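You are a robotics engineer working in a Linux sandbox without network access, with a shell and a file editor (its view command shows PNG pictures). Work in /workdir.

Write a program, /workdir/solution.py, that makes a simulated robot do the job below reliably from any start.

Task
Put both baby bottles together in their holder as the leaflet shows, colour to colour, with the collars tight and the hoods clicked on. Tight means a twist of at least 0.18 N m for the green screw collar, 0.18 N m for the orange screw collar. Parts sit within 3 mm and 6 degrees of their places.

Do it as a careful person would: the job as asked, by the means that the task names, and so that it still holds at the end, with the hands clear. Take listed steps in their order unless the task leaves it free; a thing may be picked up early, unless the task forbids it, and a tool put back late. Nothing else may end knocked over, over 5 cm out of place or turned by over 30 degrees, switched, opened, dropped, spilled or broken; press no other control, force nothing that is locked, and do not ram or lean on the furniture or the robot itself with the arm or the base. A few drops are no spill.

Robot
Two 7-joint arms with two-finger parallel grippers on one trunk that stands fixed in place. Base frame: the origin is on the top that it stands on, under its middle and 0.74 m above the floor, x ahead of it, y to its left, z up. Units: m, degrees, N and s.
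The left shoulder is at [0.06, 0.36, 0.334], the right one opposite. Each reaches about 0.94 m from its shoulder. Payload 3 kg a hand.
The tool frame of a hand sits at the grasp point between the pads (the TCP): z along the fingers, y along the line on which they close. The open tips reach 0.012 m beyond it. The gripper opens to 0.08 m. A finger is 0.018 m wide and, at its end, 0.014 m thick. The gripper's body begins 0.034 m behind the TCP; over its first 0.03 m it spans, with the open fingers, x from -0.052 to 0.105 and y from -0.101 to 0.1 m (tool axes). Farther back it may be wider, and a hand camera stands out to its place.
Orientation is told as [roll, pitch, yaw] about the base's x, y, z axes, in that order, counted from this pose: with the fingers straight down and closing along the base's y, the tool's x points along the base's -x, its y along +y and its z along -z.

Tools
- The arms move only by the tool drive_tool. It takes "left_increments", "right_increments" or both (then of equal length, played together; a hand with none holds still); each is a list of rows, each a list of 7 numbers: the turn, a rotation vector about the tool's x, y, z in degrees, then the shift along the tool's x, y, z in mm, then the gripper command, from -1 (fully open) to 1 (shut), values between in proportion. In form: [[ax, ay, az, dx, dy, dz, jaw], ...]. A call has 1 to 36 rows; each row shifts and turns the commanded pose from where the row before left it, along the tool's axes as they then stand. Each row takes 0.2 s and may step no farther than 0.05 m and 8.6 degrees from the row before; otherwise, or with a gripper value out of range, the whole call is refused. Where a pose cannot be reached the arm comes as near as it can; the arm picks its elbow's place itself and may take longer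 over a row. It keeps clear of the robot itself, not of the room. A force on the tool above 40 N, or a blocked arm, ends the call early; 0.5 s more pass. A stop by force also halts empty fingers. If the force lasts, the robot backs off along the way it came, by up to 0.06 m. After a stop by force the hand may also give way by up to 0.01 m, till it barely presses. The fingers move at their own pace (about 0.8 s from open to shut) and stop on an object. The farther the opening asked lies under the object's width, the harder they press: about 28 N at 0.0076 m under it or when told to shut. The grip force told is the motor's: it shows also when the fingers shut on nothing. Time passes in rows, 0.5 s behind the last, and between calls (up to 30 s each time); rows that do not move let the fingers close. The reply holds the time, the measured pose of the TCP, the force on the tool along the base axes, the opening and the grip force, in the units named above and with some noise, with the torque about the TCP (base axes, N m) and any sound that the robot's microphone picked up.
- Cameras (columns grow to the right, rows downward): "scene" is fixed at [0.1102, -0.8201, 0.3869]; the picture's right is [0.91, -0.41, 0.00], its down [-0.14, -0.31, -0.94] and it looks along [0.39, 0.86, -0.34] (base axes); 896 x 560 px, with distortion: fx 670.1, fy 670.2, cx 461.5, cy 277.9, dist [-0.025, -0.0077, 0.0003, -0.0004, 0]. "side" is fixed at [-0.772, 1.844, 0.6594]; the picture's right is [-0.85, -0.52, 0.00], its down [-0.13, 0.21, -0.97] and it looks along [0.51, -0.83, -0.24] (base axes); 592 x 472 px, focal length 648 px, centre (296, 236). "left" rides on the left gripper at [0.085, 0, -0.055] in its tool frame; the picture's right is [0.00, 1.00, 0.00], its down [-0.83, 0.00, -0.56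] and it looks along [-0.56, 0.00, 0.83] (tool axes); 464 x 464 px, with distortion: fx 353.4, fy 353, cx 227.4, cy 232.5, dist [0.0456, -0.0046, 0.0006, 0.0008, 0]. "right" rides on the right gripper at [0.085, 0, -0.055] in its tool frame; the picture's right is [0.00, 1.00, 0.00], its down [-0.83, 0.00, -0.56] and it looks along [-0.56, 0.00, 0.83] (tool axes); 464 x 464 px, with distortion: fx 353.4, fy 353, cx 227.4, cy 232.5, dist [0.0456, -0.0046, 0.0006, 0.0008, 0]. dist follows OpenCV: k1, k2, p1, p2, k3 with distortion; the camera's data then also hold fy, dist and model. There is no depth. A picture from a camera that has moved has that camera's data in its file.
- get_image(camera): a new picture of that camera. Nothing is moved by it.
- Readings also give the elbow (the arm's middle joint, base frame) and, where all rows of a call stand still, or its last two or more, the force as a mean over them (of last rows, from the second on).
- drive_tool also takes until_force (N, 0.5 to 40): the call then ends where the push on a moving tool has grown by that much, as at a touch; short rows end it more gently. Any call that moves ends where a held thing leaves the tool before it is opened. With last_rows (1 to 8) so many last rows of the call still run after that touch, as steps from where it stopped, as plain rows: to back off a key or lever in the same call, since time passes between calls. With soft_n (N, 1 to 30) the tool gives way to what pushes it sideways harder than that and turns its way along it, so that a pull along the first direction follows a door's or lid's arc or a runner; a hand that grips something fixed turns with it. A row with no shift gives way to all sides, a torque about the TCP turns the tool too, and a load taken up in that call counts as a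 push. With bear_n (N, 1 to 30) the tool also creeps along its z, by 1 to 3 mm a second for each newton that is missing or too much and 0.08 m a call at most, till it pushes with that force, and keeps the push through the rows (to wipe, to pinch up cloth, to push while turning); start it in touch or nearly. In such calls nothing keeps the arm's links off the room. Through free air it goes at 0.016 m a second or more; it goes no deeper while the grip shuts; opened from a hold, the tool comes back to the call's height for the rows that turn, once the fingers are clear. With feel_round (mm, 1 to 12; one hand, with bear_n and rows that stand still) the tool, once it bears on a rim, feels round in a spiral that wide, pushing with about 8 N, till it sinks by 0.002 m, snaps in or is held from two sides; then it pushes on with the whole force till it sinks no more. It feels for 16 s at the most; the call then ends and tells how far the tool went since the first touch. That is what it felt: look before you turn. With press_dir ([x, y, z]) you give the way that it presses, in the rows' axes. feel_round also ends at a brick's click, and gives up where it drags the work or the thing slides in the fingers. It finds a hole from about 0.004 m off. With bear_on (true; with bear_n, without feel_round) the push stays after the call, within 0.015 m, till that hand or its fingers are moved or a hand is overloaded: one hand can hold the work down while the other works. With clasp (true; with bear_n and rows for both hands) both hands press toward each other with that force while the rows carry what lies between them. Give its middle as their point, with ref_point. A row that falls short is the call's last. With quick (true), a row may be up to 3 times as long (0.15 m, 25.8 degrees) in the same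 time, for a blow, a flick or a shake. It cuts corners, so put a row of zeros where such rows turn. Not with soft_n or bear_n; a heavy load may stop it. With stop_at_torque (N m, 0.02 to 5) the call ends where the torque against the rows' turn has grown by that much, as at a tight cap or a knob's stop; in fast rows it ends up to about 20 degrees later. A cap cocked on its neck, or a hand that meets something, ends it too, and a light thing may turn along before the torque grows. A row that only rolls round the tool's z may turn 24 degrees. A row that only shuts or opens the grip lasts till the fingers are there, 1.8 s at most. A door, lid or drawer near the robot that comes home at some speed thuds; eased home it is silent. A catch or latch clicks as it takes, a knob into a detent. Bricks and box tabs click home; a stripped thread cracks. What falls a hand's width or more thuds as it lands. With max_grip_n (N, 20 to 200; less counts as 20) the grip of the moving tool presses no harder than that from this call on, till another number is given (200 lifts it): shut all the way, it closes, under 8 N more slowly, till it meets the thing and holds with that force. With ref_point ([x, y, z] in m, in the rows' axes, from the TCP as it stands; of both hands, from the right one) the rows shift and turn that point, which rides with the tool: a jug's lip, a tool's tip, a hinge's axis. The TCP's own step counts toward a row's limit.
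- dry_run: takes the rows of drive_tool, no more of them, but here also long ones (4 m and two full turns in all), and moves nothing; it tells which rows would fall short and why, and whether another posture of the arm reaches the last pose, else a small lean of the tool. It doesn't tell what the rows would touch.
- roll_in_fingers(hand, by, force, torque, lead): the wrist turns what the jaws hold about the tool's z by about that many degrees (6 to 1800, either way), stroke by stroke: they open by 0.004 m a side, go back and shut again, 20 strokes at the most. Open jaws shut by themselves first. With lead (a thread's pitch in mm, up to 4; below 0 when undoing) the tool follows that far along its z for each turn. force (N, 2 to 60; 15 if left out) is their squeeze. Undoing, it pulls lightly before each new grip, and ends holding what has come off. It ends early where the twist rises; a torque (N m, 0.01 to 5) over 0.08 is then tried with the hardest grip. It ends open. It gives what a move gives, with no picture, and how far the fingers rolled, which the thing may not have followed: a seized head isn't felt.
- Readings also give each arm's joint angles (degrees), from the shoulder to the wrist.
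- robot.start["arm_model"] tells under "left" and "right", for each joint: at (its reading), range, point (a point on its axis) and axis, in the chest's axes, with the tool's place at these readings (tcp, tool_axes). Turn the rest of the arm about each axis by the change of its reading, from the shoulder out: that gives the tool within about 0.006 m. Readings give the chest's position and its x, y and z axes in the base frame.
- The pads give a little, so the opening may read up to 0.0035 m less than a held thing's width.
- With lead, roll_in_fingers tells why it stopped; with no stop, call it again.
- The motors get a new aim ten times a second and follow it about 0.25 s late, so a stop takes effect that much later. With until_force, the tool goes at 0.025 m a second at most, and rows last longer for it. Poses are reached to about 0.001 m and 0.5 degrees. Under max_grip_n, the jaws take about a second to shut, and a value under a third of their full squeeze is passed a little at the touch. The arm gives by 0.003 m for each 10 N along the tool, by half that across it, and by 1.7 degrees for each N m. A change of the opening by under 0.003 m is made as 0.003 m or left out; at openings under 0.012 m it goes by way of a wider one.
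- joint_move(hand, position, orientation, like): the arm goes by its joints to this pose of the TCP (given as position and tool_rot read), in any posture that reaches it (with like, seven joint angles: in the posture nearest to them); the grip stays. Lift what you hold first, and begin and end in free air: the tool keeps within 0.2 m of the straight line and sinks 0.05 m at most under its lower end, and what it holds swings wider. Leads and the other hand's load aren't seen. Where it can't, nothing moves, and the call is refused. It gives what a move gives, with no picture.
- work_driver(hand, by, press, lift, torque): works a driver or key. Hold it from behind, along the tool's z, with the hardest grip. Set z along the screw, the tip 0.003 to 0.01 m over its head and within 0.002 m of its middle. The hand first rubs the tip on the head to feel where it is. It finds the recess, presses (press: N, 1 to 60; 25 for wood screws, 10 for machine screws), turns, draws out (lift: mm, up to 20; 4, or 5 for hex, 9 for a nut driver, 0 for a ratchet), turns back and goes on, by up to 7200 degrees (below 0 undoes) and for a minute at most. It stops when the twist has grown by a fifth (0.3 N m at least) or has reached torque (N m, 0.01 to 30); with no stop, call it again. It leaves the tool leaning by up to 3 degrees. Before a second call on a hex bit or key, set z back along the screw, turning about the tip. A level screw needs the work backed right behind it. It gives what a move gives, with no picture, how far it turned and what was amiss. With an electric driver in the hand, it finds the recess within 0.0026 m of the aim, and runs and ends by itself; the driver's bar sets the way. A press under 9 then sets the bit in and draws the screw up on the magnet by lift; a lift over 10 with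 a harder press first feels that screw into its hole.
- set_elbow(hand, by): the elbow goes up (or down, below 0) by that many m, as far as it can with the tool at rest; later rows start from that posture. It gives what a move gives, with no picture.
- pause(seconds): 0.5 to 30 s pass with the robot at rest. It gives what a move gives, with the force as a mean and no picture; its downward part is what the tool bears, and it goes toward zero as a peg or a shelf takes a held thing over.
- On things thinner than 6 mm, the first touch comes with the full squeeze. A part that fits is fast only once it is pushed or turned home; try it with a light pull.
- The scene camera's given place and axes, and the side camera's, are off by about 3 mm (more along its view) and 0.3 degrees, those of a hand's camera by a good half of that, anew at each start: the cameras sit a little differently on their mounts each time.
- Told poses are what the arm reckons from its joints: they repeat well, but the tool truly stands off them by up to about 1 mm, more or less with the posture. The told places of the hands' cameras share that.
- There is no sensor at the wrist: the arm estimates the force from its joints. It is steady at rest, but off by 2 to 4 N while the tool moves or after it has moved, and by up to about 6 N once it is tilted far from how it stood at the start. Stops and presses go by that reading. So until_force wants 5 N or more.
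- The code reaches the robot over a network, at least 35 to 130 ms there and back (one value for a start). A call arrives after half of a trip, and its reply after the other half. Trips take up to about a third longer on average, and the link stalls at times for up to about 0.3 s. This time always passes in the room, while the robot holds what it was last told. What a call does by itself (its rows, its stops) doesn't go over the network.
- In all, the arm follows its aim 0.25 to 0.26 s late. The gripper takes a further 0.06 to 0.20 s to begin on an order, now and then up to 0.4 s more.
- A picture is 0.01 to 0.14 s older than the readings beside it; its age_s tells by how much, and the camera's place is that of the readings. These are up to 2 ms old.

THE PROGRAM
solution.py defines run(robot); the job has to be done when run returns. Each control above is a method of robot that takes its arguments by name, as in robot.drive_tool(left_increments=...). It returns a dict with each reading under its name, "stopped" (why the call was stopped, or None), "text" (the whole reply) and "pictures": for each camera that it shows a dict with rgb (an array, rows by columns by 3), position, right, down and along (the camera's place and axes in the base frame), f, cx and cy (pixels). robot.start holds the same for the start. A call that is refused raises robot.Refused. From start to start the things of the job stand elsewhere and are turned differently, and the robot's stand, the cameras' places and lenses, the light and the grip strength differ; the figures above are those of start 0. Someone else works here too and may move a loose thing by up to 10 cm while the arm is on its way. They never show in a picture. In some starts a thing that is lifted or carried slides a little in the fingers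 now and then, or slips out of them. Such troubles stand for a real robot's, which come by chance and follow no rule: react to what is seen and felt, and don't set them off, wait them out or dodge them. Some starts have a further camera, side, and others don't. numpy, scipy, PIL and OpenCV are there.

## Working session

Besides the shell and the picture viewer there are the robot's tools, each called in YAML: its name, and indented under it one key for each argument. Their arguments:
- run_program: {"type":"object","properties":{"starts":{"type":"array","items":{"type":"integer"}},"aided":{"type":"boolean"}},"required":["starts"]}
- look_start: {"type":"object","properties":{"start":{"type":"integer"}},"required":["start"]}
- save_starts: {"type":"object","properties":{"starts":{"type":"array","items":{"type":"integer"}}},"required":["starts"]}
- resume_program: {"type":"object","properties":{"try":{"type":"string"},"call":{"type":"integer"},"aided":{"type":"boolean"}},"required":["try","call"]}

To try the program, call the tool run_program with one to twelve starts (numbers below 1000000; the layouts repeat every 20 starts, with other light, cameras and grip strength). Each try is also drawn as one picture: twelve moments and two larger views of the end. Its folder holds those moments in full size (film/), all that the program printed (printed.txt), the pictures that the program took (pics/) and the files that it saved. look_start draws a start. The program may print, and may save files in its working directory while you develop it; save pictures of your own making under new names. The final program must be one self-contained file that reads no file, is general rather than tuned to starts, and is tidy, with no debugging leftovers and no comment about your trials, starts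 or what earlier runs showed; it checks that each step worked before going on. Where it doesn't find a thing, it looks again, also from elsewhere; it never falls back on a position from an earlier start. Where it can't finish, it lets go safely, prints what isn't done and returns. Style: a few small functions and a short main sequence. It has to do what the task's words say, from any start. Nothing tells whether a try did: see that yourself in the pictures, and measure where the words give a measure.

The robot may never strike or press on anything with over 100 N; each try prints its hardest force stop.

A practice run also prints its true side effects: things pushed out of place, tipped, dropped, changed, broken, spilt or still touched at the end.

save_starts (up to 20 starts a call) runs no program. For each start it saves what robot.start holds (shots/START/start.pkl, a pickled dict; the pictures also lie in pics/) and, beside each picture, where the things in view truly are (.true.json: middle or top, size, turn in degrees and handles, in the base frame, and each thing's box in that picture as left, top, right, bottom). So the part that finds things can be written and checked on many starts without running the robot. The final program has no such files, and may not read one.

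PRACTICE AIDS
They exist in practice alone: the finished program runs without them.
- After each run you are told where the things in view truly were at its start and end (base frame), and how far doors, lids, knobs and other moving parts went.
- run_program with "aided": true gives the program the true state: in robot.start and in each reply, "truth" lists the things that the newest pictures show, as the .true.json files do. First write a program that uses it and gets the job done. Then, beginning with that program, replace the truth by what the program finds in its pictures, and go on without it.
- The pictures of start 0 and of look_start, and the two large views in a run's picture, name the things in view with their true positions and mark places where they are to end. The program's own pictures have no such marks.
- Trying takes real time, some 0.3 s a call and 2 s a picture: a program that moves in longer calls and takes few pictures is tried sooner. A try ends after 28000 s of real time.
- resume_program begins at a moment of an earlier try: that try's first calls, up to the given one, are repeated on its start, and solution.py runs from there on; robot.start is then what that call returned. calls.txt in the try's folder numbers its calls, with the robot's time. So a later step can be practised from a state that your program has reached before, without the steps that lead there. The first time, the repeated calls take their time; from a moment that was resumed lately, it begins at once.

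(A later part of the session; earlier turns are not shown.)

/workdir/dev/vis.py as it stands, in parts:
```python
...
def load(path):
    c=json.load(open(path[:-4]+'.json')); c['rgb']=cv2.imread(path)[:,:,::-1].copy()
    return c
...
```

View /tmp/m.png

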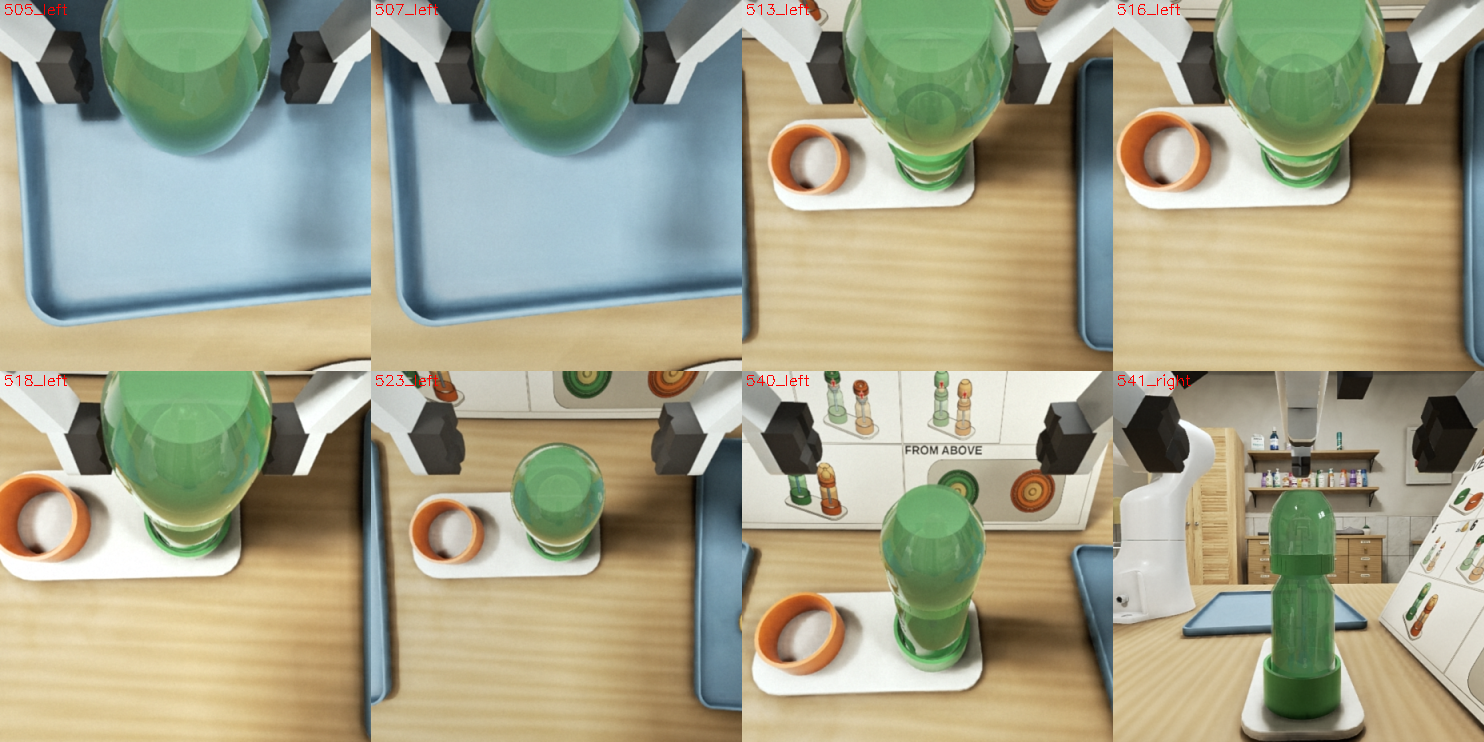

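```bash
cd /workdir; ls; ls dev runs; cat dev/kit.py; cat dev/vis.py; cat dev/mont.py; cat dev/mk.sh
```

```text
dev
pics
runs
shots
solution.py
start0
dev:
e1.py
e10.py
e11.py
e11b.py
e11c.py
e12.py
e2.py
e3.py
e4.py
e5.py
e6.py
e7.py
e8.py
e9.py
kit.py
mk.sh
mont.py
vis.py

runs:
002_start0
003_start0
004_start0
005_start0
006_start0
007_start0
008_start0
009_start0
010_start0
011_start0
012_start0
013_start0
014_start0
015_start0
016_start0
017_start0
import numpy as np, cv2, pickle
from scipy.spatial.transform import Rotation as Rot

R0 = np.diag([-1.0, 1.0, -1.0])
CAM_AT = np.array([0.085, 0, -0.055])
CAM_ALONG = np.array([-0.56, 0, 0.83])

def orient(roll=0, pitch=0, yaw=0):
    return Rot.from_euler('xyz', [roll, pitch, yaw], degrees=True).as_matrix() @ R0

class Arm:
    def __init__(s, robot, name):
        s.robot, s.name = robot, name
        s.r = robot.start
        s.jaw = -1.0
    @property
    def p(s): return np.array(s.r[s.name + '_position'])
    @property
    def R(s): return orient(*s.r[s.name + '_tool_rot'])
    @property
    def F(s): return np.array(s.r[s.name + '_ft_force'])
    @property
    def w(s): return s.r[s.name + '_width']
    def rows(s, way, step=0.04, turn=8.0, jaw=None):
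        p, R = s.p, s.R
        out = []
        for q, Q in way:
            q = np.array(q, float)
            Q = R if Q is None else Q
            rv = Rot.from_matrix(R.T @ Q).as_rotvec()
            n = max(1, int(np.ceil(max(np.linalg.norm(q - p) / step, np.degrees(np.linalg.norm(rv)) / turn))))
            d = (q - p) / n
            for i in range(n):
                out.append([*np.degrees(rv / n), *(R.T @ d * 1000), s.jaw if jaw is None else jaw])
                R = R @ Rot.from_rotvec(rv / n).as_matrix()
            p = q
        return [[float(v) for v in r] for r in out]
    def drive(s, rows, **kw):
        for i in range(0, len(rows), 36):
            s.r = s.robot.drive_tool(**{s.name + '_increments': rows[i:i + 36]}, **kw)
            if s.r['stopped']: break
        return s.r
    def go(s, p, R=None, step=0.04, turn=8.0, **kw):
        return s.drive(s.rows([(p, R)], step, turn), **kw)
    def grip(s, jaw, **kw):
        s.jaw = jaw
        return s.drive([[0, 0, 0, 0, 0, 0, jaw]], **kw)
    def width(s, w, **kw):
        return s.grip(1 - w / 0.04, **kw)
    def look(s, cam=None):
        s.img = s.robot.get_image(camera=cam or s.name)
        return s.img['pictures'][cam or s.name]
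    def say(s, tag=''):
        r = s.r; n = s.name
        print(tag, 't', r['t'], n, r[n + '_position'], r[n + '_tool_rot'], 'F', r[n + '_ft_force'], 'T', r[n + '_torque'], 'w', r[n + '_width'], 'g', r[n + '_grip_force'], str(r['stopped'] or '')[:110], {k: v for k, v in r.items() if k not in ('text', 'pictures', 'truth', 't', 'stopped','arm_model') and not k.startswith(('left', 'right', 'chest', 'stop'))} or '')

def view_pose(target, dist, R):
    return np.array(target) - R @ (CAM_AT + CAM_ALONG * dist)

def truth(r, name, side=0):
    c = [t for t in r['truth'] if t['name'] == name and (side == 0 or t['centre'][1] * side > 0)]
    return c[0] if c else None

def cam_pose(target, dist, az, el):
    """Pose for the camera looking at target along azimuth az, el degrees below level."""
    R = orient(0, el - 56, az)
    return view_pose(target, dist, R), R

def tr(robot, *names):
    r = robot.get_image(camera='scene')
    out = [t for t in r['truth'] if any(n in t['name'] for n in names)]
    print('   truth', [(t['name'][:12], t['centre'], t['yaw'], t['tilt']) for t in out])
    return r
def cups(r):
    h = truth(r, 'twin bottle holder'); a = np.radians(h['yaw']); u = np.array([np.cos(a), np.sin(a)]) * 0.055
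    return {'orange': np.array(h['centre'][:2]) + u, 'green': np.array(h['centre'][:2]) - u}
import numpy as np, cv2, json, glob
def load(path):
    c=json.load(open(path[:-4]+'.json')); c['rgb']=cv2.imread(path)[:,:,::-1].copy()
    return c
def project(c,P):
    P=np.asarray(P,float); d=P-np.array(c['position'])
    z=d@np.array(c['along']); x=d@np.array(c['right'])/z; y=d@np.array(c['down'])/z
    k1,k2,p1,p2,k3=c.get('dist',[0]*5); r2=x*x+y*y; g=1+k1*r2+k2*r2**2+k3*r2**3
    xd=x*g+2*p1*x*y+p2*(r2+2*x*x); yd=y*g+p1*(r2+2*y*y)+2*p2*x*y
    return np.stack([c['f']*xd+c['cx'],c.get('fy',c['f'])*yd+c['cy']],-1)
def rectify(c,xy,z0,z1,half,s=8):
    d=np.array(xy)-np.array(c['position'][:2]); d/=np.linalg.norm(d); u=np.array([d[1],-d[0]])
    U,Z=np.meshgrid(np.arange(-half,half,1/s),np.arange(z1,z0,-1/s))
    P=np.stack([xy[0]+U*u[0]/1000,xy[1]+U*u[1]/1000,Z/1000],-1)
    uv=project(c,P).astype(np.float32)
    im=cv2.remap(c['rgb'],uv[...,0],uv[...,1],cv2.INTER_CUBIC)[:,:,::-1].copy()
    for z in range(z0,z1,5):
        y=int((z1-z)*s); cv2.line(im,(0,y),(30,y),(0,0,255),1); cv2.putText(im,str(z),(0,y-2),0,0.4,(0,0,255),1)
        for x in range(-half//5*5,half,5): cv2.circle(im,(int((x+half)*s),y),1,(0,0,255) if x%10==0 else (255,255,255),-1)
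    return im
def topview(c,xy,z,half,s=8):
    X,Y=np.meshgrid(np.arange(-half,half,1/s),np.arange(-half,half,1/s))
    P=np.stack([xy[0]-Y/1000,xy[1]-X/1000,np.full_like(X,z)],-1)
    uv=project(c,P).astype(np.float32)
    im=cv2.remap(c['rgb'],uv[...,0],uv[...,1],cv2.INTER_CUBIC)[:,:,::-1].copy()
    for y in range(-half//5*5,half,5):
        for x in range(-half//5*5,half,5): cv2.circle(im,(int((x+half)*s),int((y+half)*s)),1 if (x,y)!=(0,0) else 3,(0,0,255) if x%10==0 and y%10==0 else (255,255,255),-1)
    return im
def hcat(ims):
    h=max(i.shape[0] for i in ims)
    return np.hstack([cv2.copyMakeBorder(i,0,h-i.shape[0],0,4,0) for i in ims])
def vcat(ims):
    w=max(i.shape[1] for i in ims)
    return np.vstack([cv2.copyMakeBorder(i,0,4,0,w-i.shape[1],0) for i in ims])
import sys,cv2,glob,numpy as np,os
# usage: mont.py run pattern cols [scale] [first] [last]
run=sorted(glob.glob(f'/workdir/runs/*{sys.argv[1]}*'))[-1] if sys.argv[1]!='last' else sorted(glob.glob('/workdir/runs/*'))[-1]
import re
fs=[f for f in sorted(glob.glob(run+'/pics/*.png')) if re.search(sys.argv[2],os.path.basename(f)) and not os.path.basename(f).startswith('000')]
cols=int(sys.argv[3]); sc=float(sys.argv[4]) if len(sys.argv)>4 else 1
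if len(sys.argv)>5: fs=fs[int(sys.argv[5]):(int(sys.argv[6]) if len(sys.argv)>6 else None)]
ims=[]
for f in fs:
    im=cv2.imread(f)
    if 'left' in f[-12:] or 'right' in f[-12:]: im=im[::-1,::-1]
    im=cv2.resize(im,None,fx=sc,fy=sc,interpolation=cv2.INTER_AREA if sc<1 else cv2.INTER_CUBIC)
    cv2.putText(im,os.path.basename(f)[:-4],(3,14),0,0.5,(0,0,255),1); ims.append(im)
h=max(i.shape[0] for i in ims); w=max(i.shape[1] for i in ims)
ims=[cv2.copyMakeBorder(i,0,h-i.shape[0],0,w-i.shape[1],0) for i in ims]
while len(ims)%cols: ims.append(np.zeros_like(ims[0]))
cv2.imwrite('/tmp/m.png',np.vstack([np.hstack(ims[k:k+cols]) for k in range(0,len(ims),cols)]))
print(run,len(fs))
#!/bin/bash
cat /workdir/dev/kit.py "$1" > /workdir/solution.py
```

View /workdir/start0/pics/000_scene.png

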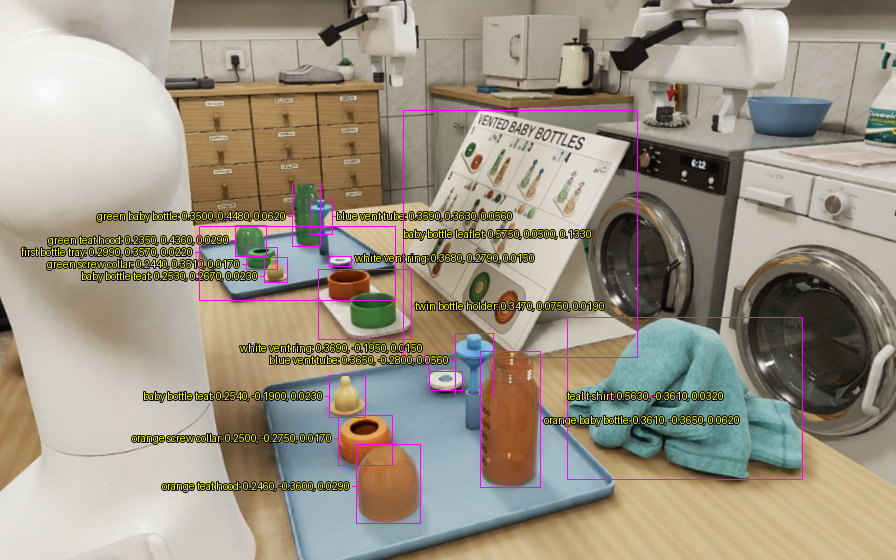

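```bash
cd /workdir; ls runs/005_start0/pics | head -80; python3 dev/mont.py 005 'left|right' 5 0.7; cat shots/0/pics/000_scene.true.json | head -c 2500; ls shots/0 shots/0/pics
```

```text
000_left.json
000_left.png
000_right.json
000_right.png
000_scene.json
000_scene.png
000_side.json
000_side.png
006_left.json
006_left.png
010_left.json
010_left.png
014_left.json
014_left.png
017_left.json
017_left.png
021_left.json
021_left.png
029_right.json
029_right.png
032_right.json
032_right.png
036_right.json
036_right.png
042_right.json
042_right.png
046_right.json
046_right.png
050_right.json
050_right.png
053_right.json
053_right.png
/workdir/runs/005_start0 12
{"time_s": 0.0, "things": [{"name": "twin bottle holder", "centre": [0.347, 0.075, 0.019], "size": [0.2, 0.092, 0.038], "yaw": 92.0, "tilt": 0, "foot_top_z": [0.0, 0.038], "box": [318, 269, 411, 339]}, {"name": "green baby bottle", "centre": [0.35, 0.448, 0.062], "size": [0.052, 0.052, 0.116], "yaw": -84.0, "tilt": 0, "foot_top_z": [0.004, 0.12], "box": [292, 183, 320, 246]}, {"name": "blue vent tube", "centre": [0.359, 0.363, 0.056], "size": [0.038, 0.038, 0.104], "yaw": -84.0, "tilt": 0, "foot_top_z": [0.004, 0.108], "box": [310, 199, 332, 234]}, {"name": "white vent ring", "centre": [0.368, 0.279, 0.015], "size": [0.038, 0.038, 0.004], "yaw": -84.0, "tilt": 0, "foot_top_z": [0.013, 0.018], "box": [329, 256, 351, 266]}, {"name": "baby bottle teat", "centre": [0.253, 0.267, 0.023], "size": [0.038, 0.038, 0.038], "yaw": -84.0, "tilt": 0, "foot_top_z": [0.004, 0.042], "box": [264, 257, 287, 282]}, {"name": "orange baby bottle", "centre": [0.361, -0.365, 0.062], "size": [0.052, 0.052, 0.116], "yaw": -93.0, "tilt": 0, "foot_top_z": [0.004, 0.12], "box": [480, 351, 540, 487]}, {"name": "blue vent tube", "centre": [0.365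, -0.28, 0.056], "size": [0.038, 0.038, 0.104], "yaw": -93.0, "tilt": 0, "foot_top_z": [0.004, 0.108], "box": [455, 333, 493, 395]}, {"name": "white vent ring", "centre": [0.369, -0.195, 0.015], "size": [0.038, 0.038, 0.004], "yaw": -93.0, "tilt": 0, "foot_top_z": [0.013, 0.018], "box": [429, 371, 462, 390]}, {"name": "baby bottle teat", "centre": [0.254, -0.19, 0.023], "size": [0.038, 0.038, 0.038], "yaw": -93.0, "tilt": 0, "foot_top_z": [0.004, 0.042], "box": [329, 375, 365, 417]}, {"name": "green screw collar", "centre": [0.244, 0.351, 0.017], "size": [0.052, 0.052, 0.025], "yaw": -84.0, "tilt": 0, "foot_top_z": [0.004, 0.029], "box": [246, 247, 277, 269]}, {"name": "green teat hood", "centre": [0.235, 0.436, 0.029], "size": [0.054, 0.054, 0.049], "yaw": -84.0, "tilt": 0, "foot_top_z": [0.004, 0.053], "box": [235, 225, 266, 256]}, {"name": "orange screw collar", "centre": [0.25, -0.275, 0.017], "size": [0.052, 0.052, 0.025], "yaw": -93.0, "tilt": 0, "foot_top_z": [0.004, 0.029], "box": [338, 415, 392, 465]}, {"name": "orange teat hood", "centre": [0.246, -0.36, 0.029], "size": [0.054, 0.054, 0.049], "yaw": -93.0, "tilt": 0, "foot_top_z": [0.004, 0.053], "box": [356, 444, 420, 523]}, {"name": "teal t-shirt", "centre": [0.563, -0.361, 0.032], "corners": [[0.462, -0.31, 0.004], [0.61, -0.478, 0.008], [0.662, -0.405, 0.002], [0.492, -0.261, 0.004shots/0:
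pics
start.pkl

shots/0/pics:
000_left.json
000_left.png
000_left.true.json
000_right.json
000_right.png
000_right.true.json
000_scene.json
000_scene.png
000_scene.true.json
000_side.json
000_side.png
000_side.true.json
```

View /tmp/m.png

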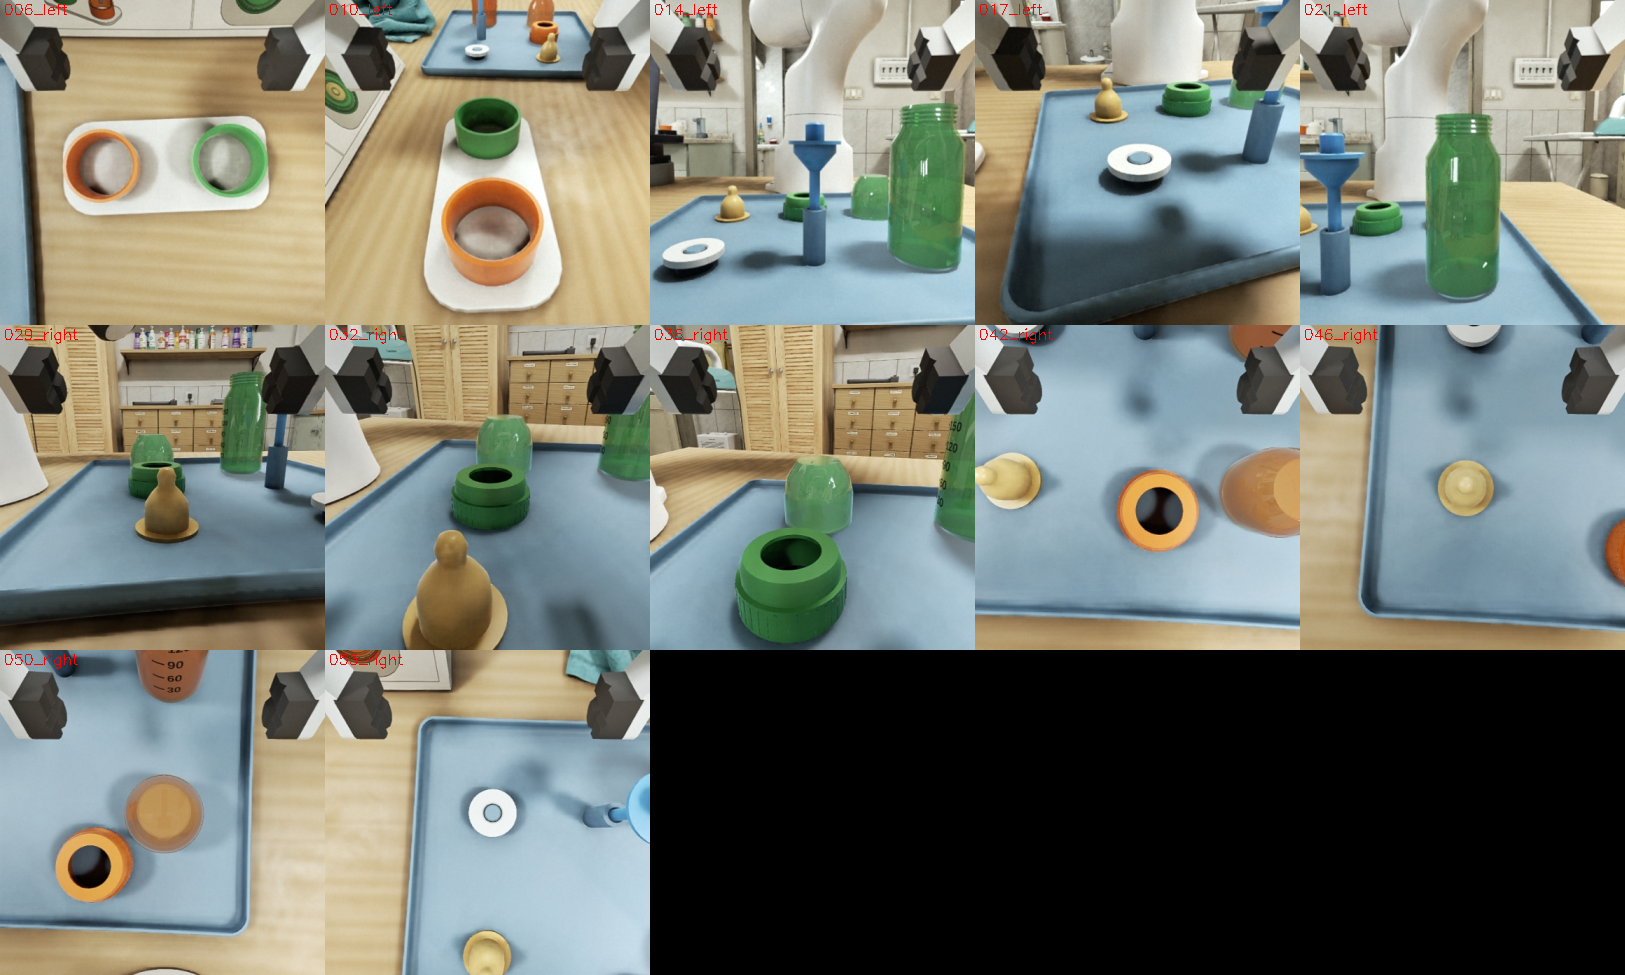

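```bash
cd /workdir; python3 - <<'E'
import cv2,numpy as np
ims=[cv2.resize(cv2.imread(f'shots/{i}/pics/000_scene.png'),None,fx=.42,fy=.42,interpolation=cv2.INTER_AREA) for i in range(20)]
cv2.imwrite('/tmp/m.png',np.vstack([np.hstack(ims[k:k+4]) for k in range(0,20,4)]))
import pickle,json
s=pickle.load(open('shots/0/start.pkl','rb'))
print(s.keys())
print(json.dumps(s['arm_model']))
for i in range(20):
    s=pickle.load(open(f'shots/{i}/start.pkl','rb'))
    T={}
    for c in ('scene','side','left','right'):
        try:
            for t in json.load(open(f'shots/{i}/pics/000_{c}.true.json'))['things']:
                T[(t['name'],t['centre'][1]>0)]=t
        except Exception as e: pass
    def g(n,sd=None):
        c=[t for k,t in T.items() if n in k[0] and (sd is None or k[1]==sd)]
        return c[0] if c else None
    h=g('holder'); l=g('leaflet')
    f=lambda t:'%.3f %.3f'%tuple(t['centre'][:2]) if t else '-'
    print(i,'H',f(h),h['yaw'],'Lf',f(l),l['yaw'],'| Gb',f(g('green baby')),'Gh',f(g('green teat hood')),'| Ob',f(g('orange baby')),'Oh',f(g('orange teat hood')), '| hands',np.round(s['left_position'],2),np.round(s['right_position'],2), list(s['pictures'])[-1])
E
```

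```text
dict_keys(['stopped', 'text', 't', 'left_position', 'left_tool_rot', 'left_ft_force', 'left_torque', 'left_width', 'left_grip_force', 'left_joint angles', 'left_elbow', 'right_position', 'right_tool_rot', 'right_ft_force', 'right_torque', 'right_width', 'right_grip_force', 'right_joint angles', 'right_elbow', 'chest position', 'chest axes', 'pictures', 'arm_model'])
{"left": {"at": [6.28, -22.57, 3.88, 143.53, 1.73, 59.02, 8.97], "range": [[-164.0, 164.0], [-99.0, 99.0], [-164.0, 164.0], [6.0, 174.0], [-164.0, 164.0], [-33.0, 179.0], [-209.0, 119.0]], "point": [[0.06, 0.36, 0.0], [0.06, 0.36, 0.0], [-0.0606, 0.3733, 0.2918], [0.0144, 0.3594, 0.3234], [0.3811, 0.299, 0.1964], [0.3811, 0.299, 0.1964], [0.468, 0.2853, 0.0894]], "axis": [[0.0, 0.0, -1.0], [0.1094, 0.994, 0.0], [0.3815, -0.042, -0.9234], [0.1713, 0.9849, 0.026], [-0.8468, 0.1337, 0.5149], [0.156, 0.9878, 0.0], [0.0002, -0.0001, 1.0]], "slides": [false, false, false, false, false, false, false], "tcp": [0.468, 0.2853, -0.0106], "tool_axes": [[-1.0, 0.0001, 0.0002], [0.0001, 1.0, 0.0001], [-0.0002, 0.0001, -1.0]]}, "right": {"at": [5.26, 10.2, 6.38, 109.61, -1.38, 60.17, 12.04], "range": [[-164.0, 164.0], [-99.0, 99.0], [-164.0, 164.0], [6.0, 174.0], [-164.0, 164.0], [-33.0, 179.0], [-209.0, 119.0]], "point": [[0.06, -0.36, 0.0], [0.06, -0.36, 0.0], [0.1157, -0.3549, 0.311], [0.1953, -0.3383, 0.2965], [0.5615, -0.2612, 0.1776], [0.5615, -0.2612, 0.1776], [0.6477, -0.2426, 0.0707]], "axis": [[0.0, 0.0, 1.0], [-0.0917, 0.9958, 0.0], [0.1764, 0.0162, 0.9842], [-0.2, 0.9796, 0.0197], [0.8487, 0.1832, -0.4962], [-0.2118, 0.9773, -0.0013], [0.0016, -0.0009, -1.0]], "slides": [false, false, false, false, false, false, false], "tcp": [0.6479, -0.2427, -0.0293], "tool_axes": [[-1.0, -0.0033, -0.0016], [-0.0033,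 1.0, -0.001], [0.0016, -0.0009, -1.0]]}}
0 H 0.347 0.075 92.0 Lf 0.575 0.050 -90.0 | Gb 0.350 0.448 Gh 0.235 0.436 | Ob 0.361 -0.365 Oh 0.246 -0.360 | hands [0.47 0.29 0.32] [ 0.65 -0.24  0.3 ] side
1 H 0.310 0.009 95.0 Lf 0.625 0.000 -90.0 | Gb 0.414 0.449 Gh 0.299 0.446 | Ob 0.425 -0.421 Oh 0.310 -0.423 | hands [0.54 0.2  0.27] [ 0.46 -0.26  0.31] side
2 H 0.231 0.037 -54.0 Lf 0.577 -0.005 -90.0 | Gb 0.360 0.409 Gh 0.245 0.407 | Ob 0.374 -0.405 Oh 0.259 -0.404 | hands [0.53 0.21 0.28] [ 0.55 -0.26  0.31] side
3 H 0.364 -0.034 -60.0 Lf 0.624 0.020 -90.0 | Gb 0.412 0.410 Gh 0.297 0.413 | Ob 0.414 -0.425 Oh 0.299 -0.428 | hands [0.65 0.24 0.33] [ 0.52 -0.37  0.32] side
4 H 0.283 -0.020 142.0 Lf 0.629 0.020 -90.0 | Gb 0.431 0.394 Gh 0.316 0.396 | Ob 0.409 -0.396 Oh 0.294 -0.393 | hands [0.64 0.24 0.29] [ 0.56 -0.28  0.35] side
5 H 0.230 -0.009 -176.0 Lf 0.576 -0.054 -90.0 | Gb 0.361 0.384 Gh 0.246 0.386 | Ob 0.374 -0.467 Oh 0.259 -0.470 | hands [0.59 0.06 0.35] [ 0.5  -0.37  0.34] side
6 H 0.352 0.120 -167.0 Lf 0.625 0.050 -90.0 | Gb 0.422 0.483 Gh 0.307 0.485 | Ob 0.411 -0.358 Oh 0.296 -0.349 | hands [0.51 0.34 0.32] [ 0.59 -0.2   0.3 ] side
7 H 0.258 0.013 -26.0 Lf 0.580 -0.052 -91.0 | Gb 0.359 0.370 Gh 0.244 0.373 | Ob 0.365 -0.469 Oh 0.250 -0.465 | hands [0.56 0.1  0.3 ] [ 0.46 -0.38  0.34] side
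8 H 0.330 0.073 44.0 Lf 0.626 0.077 -91.0 | Gb 0.424 0.496 Gh 0.310 0.512 | Ob 0.407 -0.329 Oh 0.292 -0.325 | hands [0.51 0.36 0.28] [ 0.58 -0.11  0.27] side
9 H 0.309 0.058 -18.0 Lf 0.627 -0.086 -88.0 | Gb 0.406 0.405 Gh 0.291 0.401 | Ob 0.412 -0.417 Oh 0.297 -0.411 | hands [0.61 0.29 0.31] [ 0.51 -0.25  0.34] side
10 H 0.301 0.069 177.0 Lf 0.620 0.084 -88.0 | Gb 0.417 0.484 Gh 0.302 0.493 | Ob 0.408 -0.345 Oh 0.293 -0.342 | hands [0.55 0.34 0.28] [ 0.57 -0.22  0.34] side
11 H 0.359 -0.004 52.0 Lf 0.625 -0.006 -92.0 | Gb 0.419 0.410 Gh 0.305 0.419 | Ob 0.423 -0.403 Oh 0.308 -0.402 | hands [0.66 0.2  0.25] [ 0.47 -0.28  0.25] side
12 H 0.329 0.037 103.0 Lf 0.619 -0.029 -90.0 | Gb 0.421 0.426 Gh 0.306 0.431 | Ob 0.401 -0.423 Oh 0.286 -0.415 | hands [0.62 0.29 0.33] [ 0.53 -0.29  0.35] side
13 H 0.340 -0.023 -28.0 Lf 0.629 -0.042 -91.0 | Gb 0.426 0.345 Gh 0.311 0.355 | Ob 0.418 -0.445 Oh 0.303 -0.449 | hands [0.55 0.09 0.33] [ 0.48 -0.31  0.3 ] side
14 H 0.372 0.017 -83.0 Lf 0.577 0.006 -89.0 | Gb 0.357 0.472 Gh 0.243 0.466 | Ob 0.367 -0.367 Oh 0.252 -0.370 | hands [0.56 0.21 0.26] [ 0.66 -0.19  0.24] side
15 H 0.391 0.038 71.0 Lf 0.610 -0.002 -90.0 | Gb 0.475 0.466 Gh 0.360 0.464 | Ob 0.404 -0.411 Oh 0.289 -0.405 | hands [0.57 0.24 0.33] [ 0.53 -0.23  0.24] side
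16 H 0.304 0.007 -35.0 Lf 0.633 0.028 -90.0 | Gb 0.408 0.402 Gh 0.294 0.392 | Ob 0.425 -0.396 Oh 0.310 -0.395 | hands [0.56 0.23 0.32] [ 0.54 -0.29  0.3 ] side
17 H 0.367 0.018 136.0 Lf 0.625 0.000 -90.0 | Gb 0.413 0.416 Gh 0.298 0.413 | Ob 0.426 -0.428 Oh 0.311 -0.432 | hands [0.66 0.18 0.35] [ 0.51 -0.32  0.32] side
18 H 0.322 0.077 22.0 Lf 0.585 0.037 -90.0 | Gb 0.361 0.475 Gh 0.246 0.468 | Ob 0.355 -0.342 Oh 0.240 -0.340 | hands [0.54 0.29 0.31] [ 0.63 -0.18  0.33] side
19 H 0.378 0.052 74.0 Lf 0.623 0.008 -92.0 | Gb 0.418 0.458 Gh 0.303 0.462 | Ob 0.415 -0.347 Oh 0.300 -0.347 | hands [0.47 0.27 0.29] [ 0.54 -0.24  0.32] side
```

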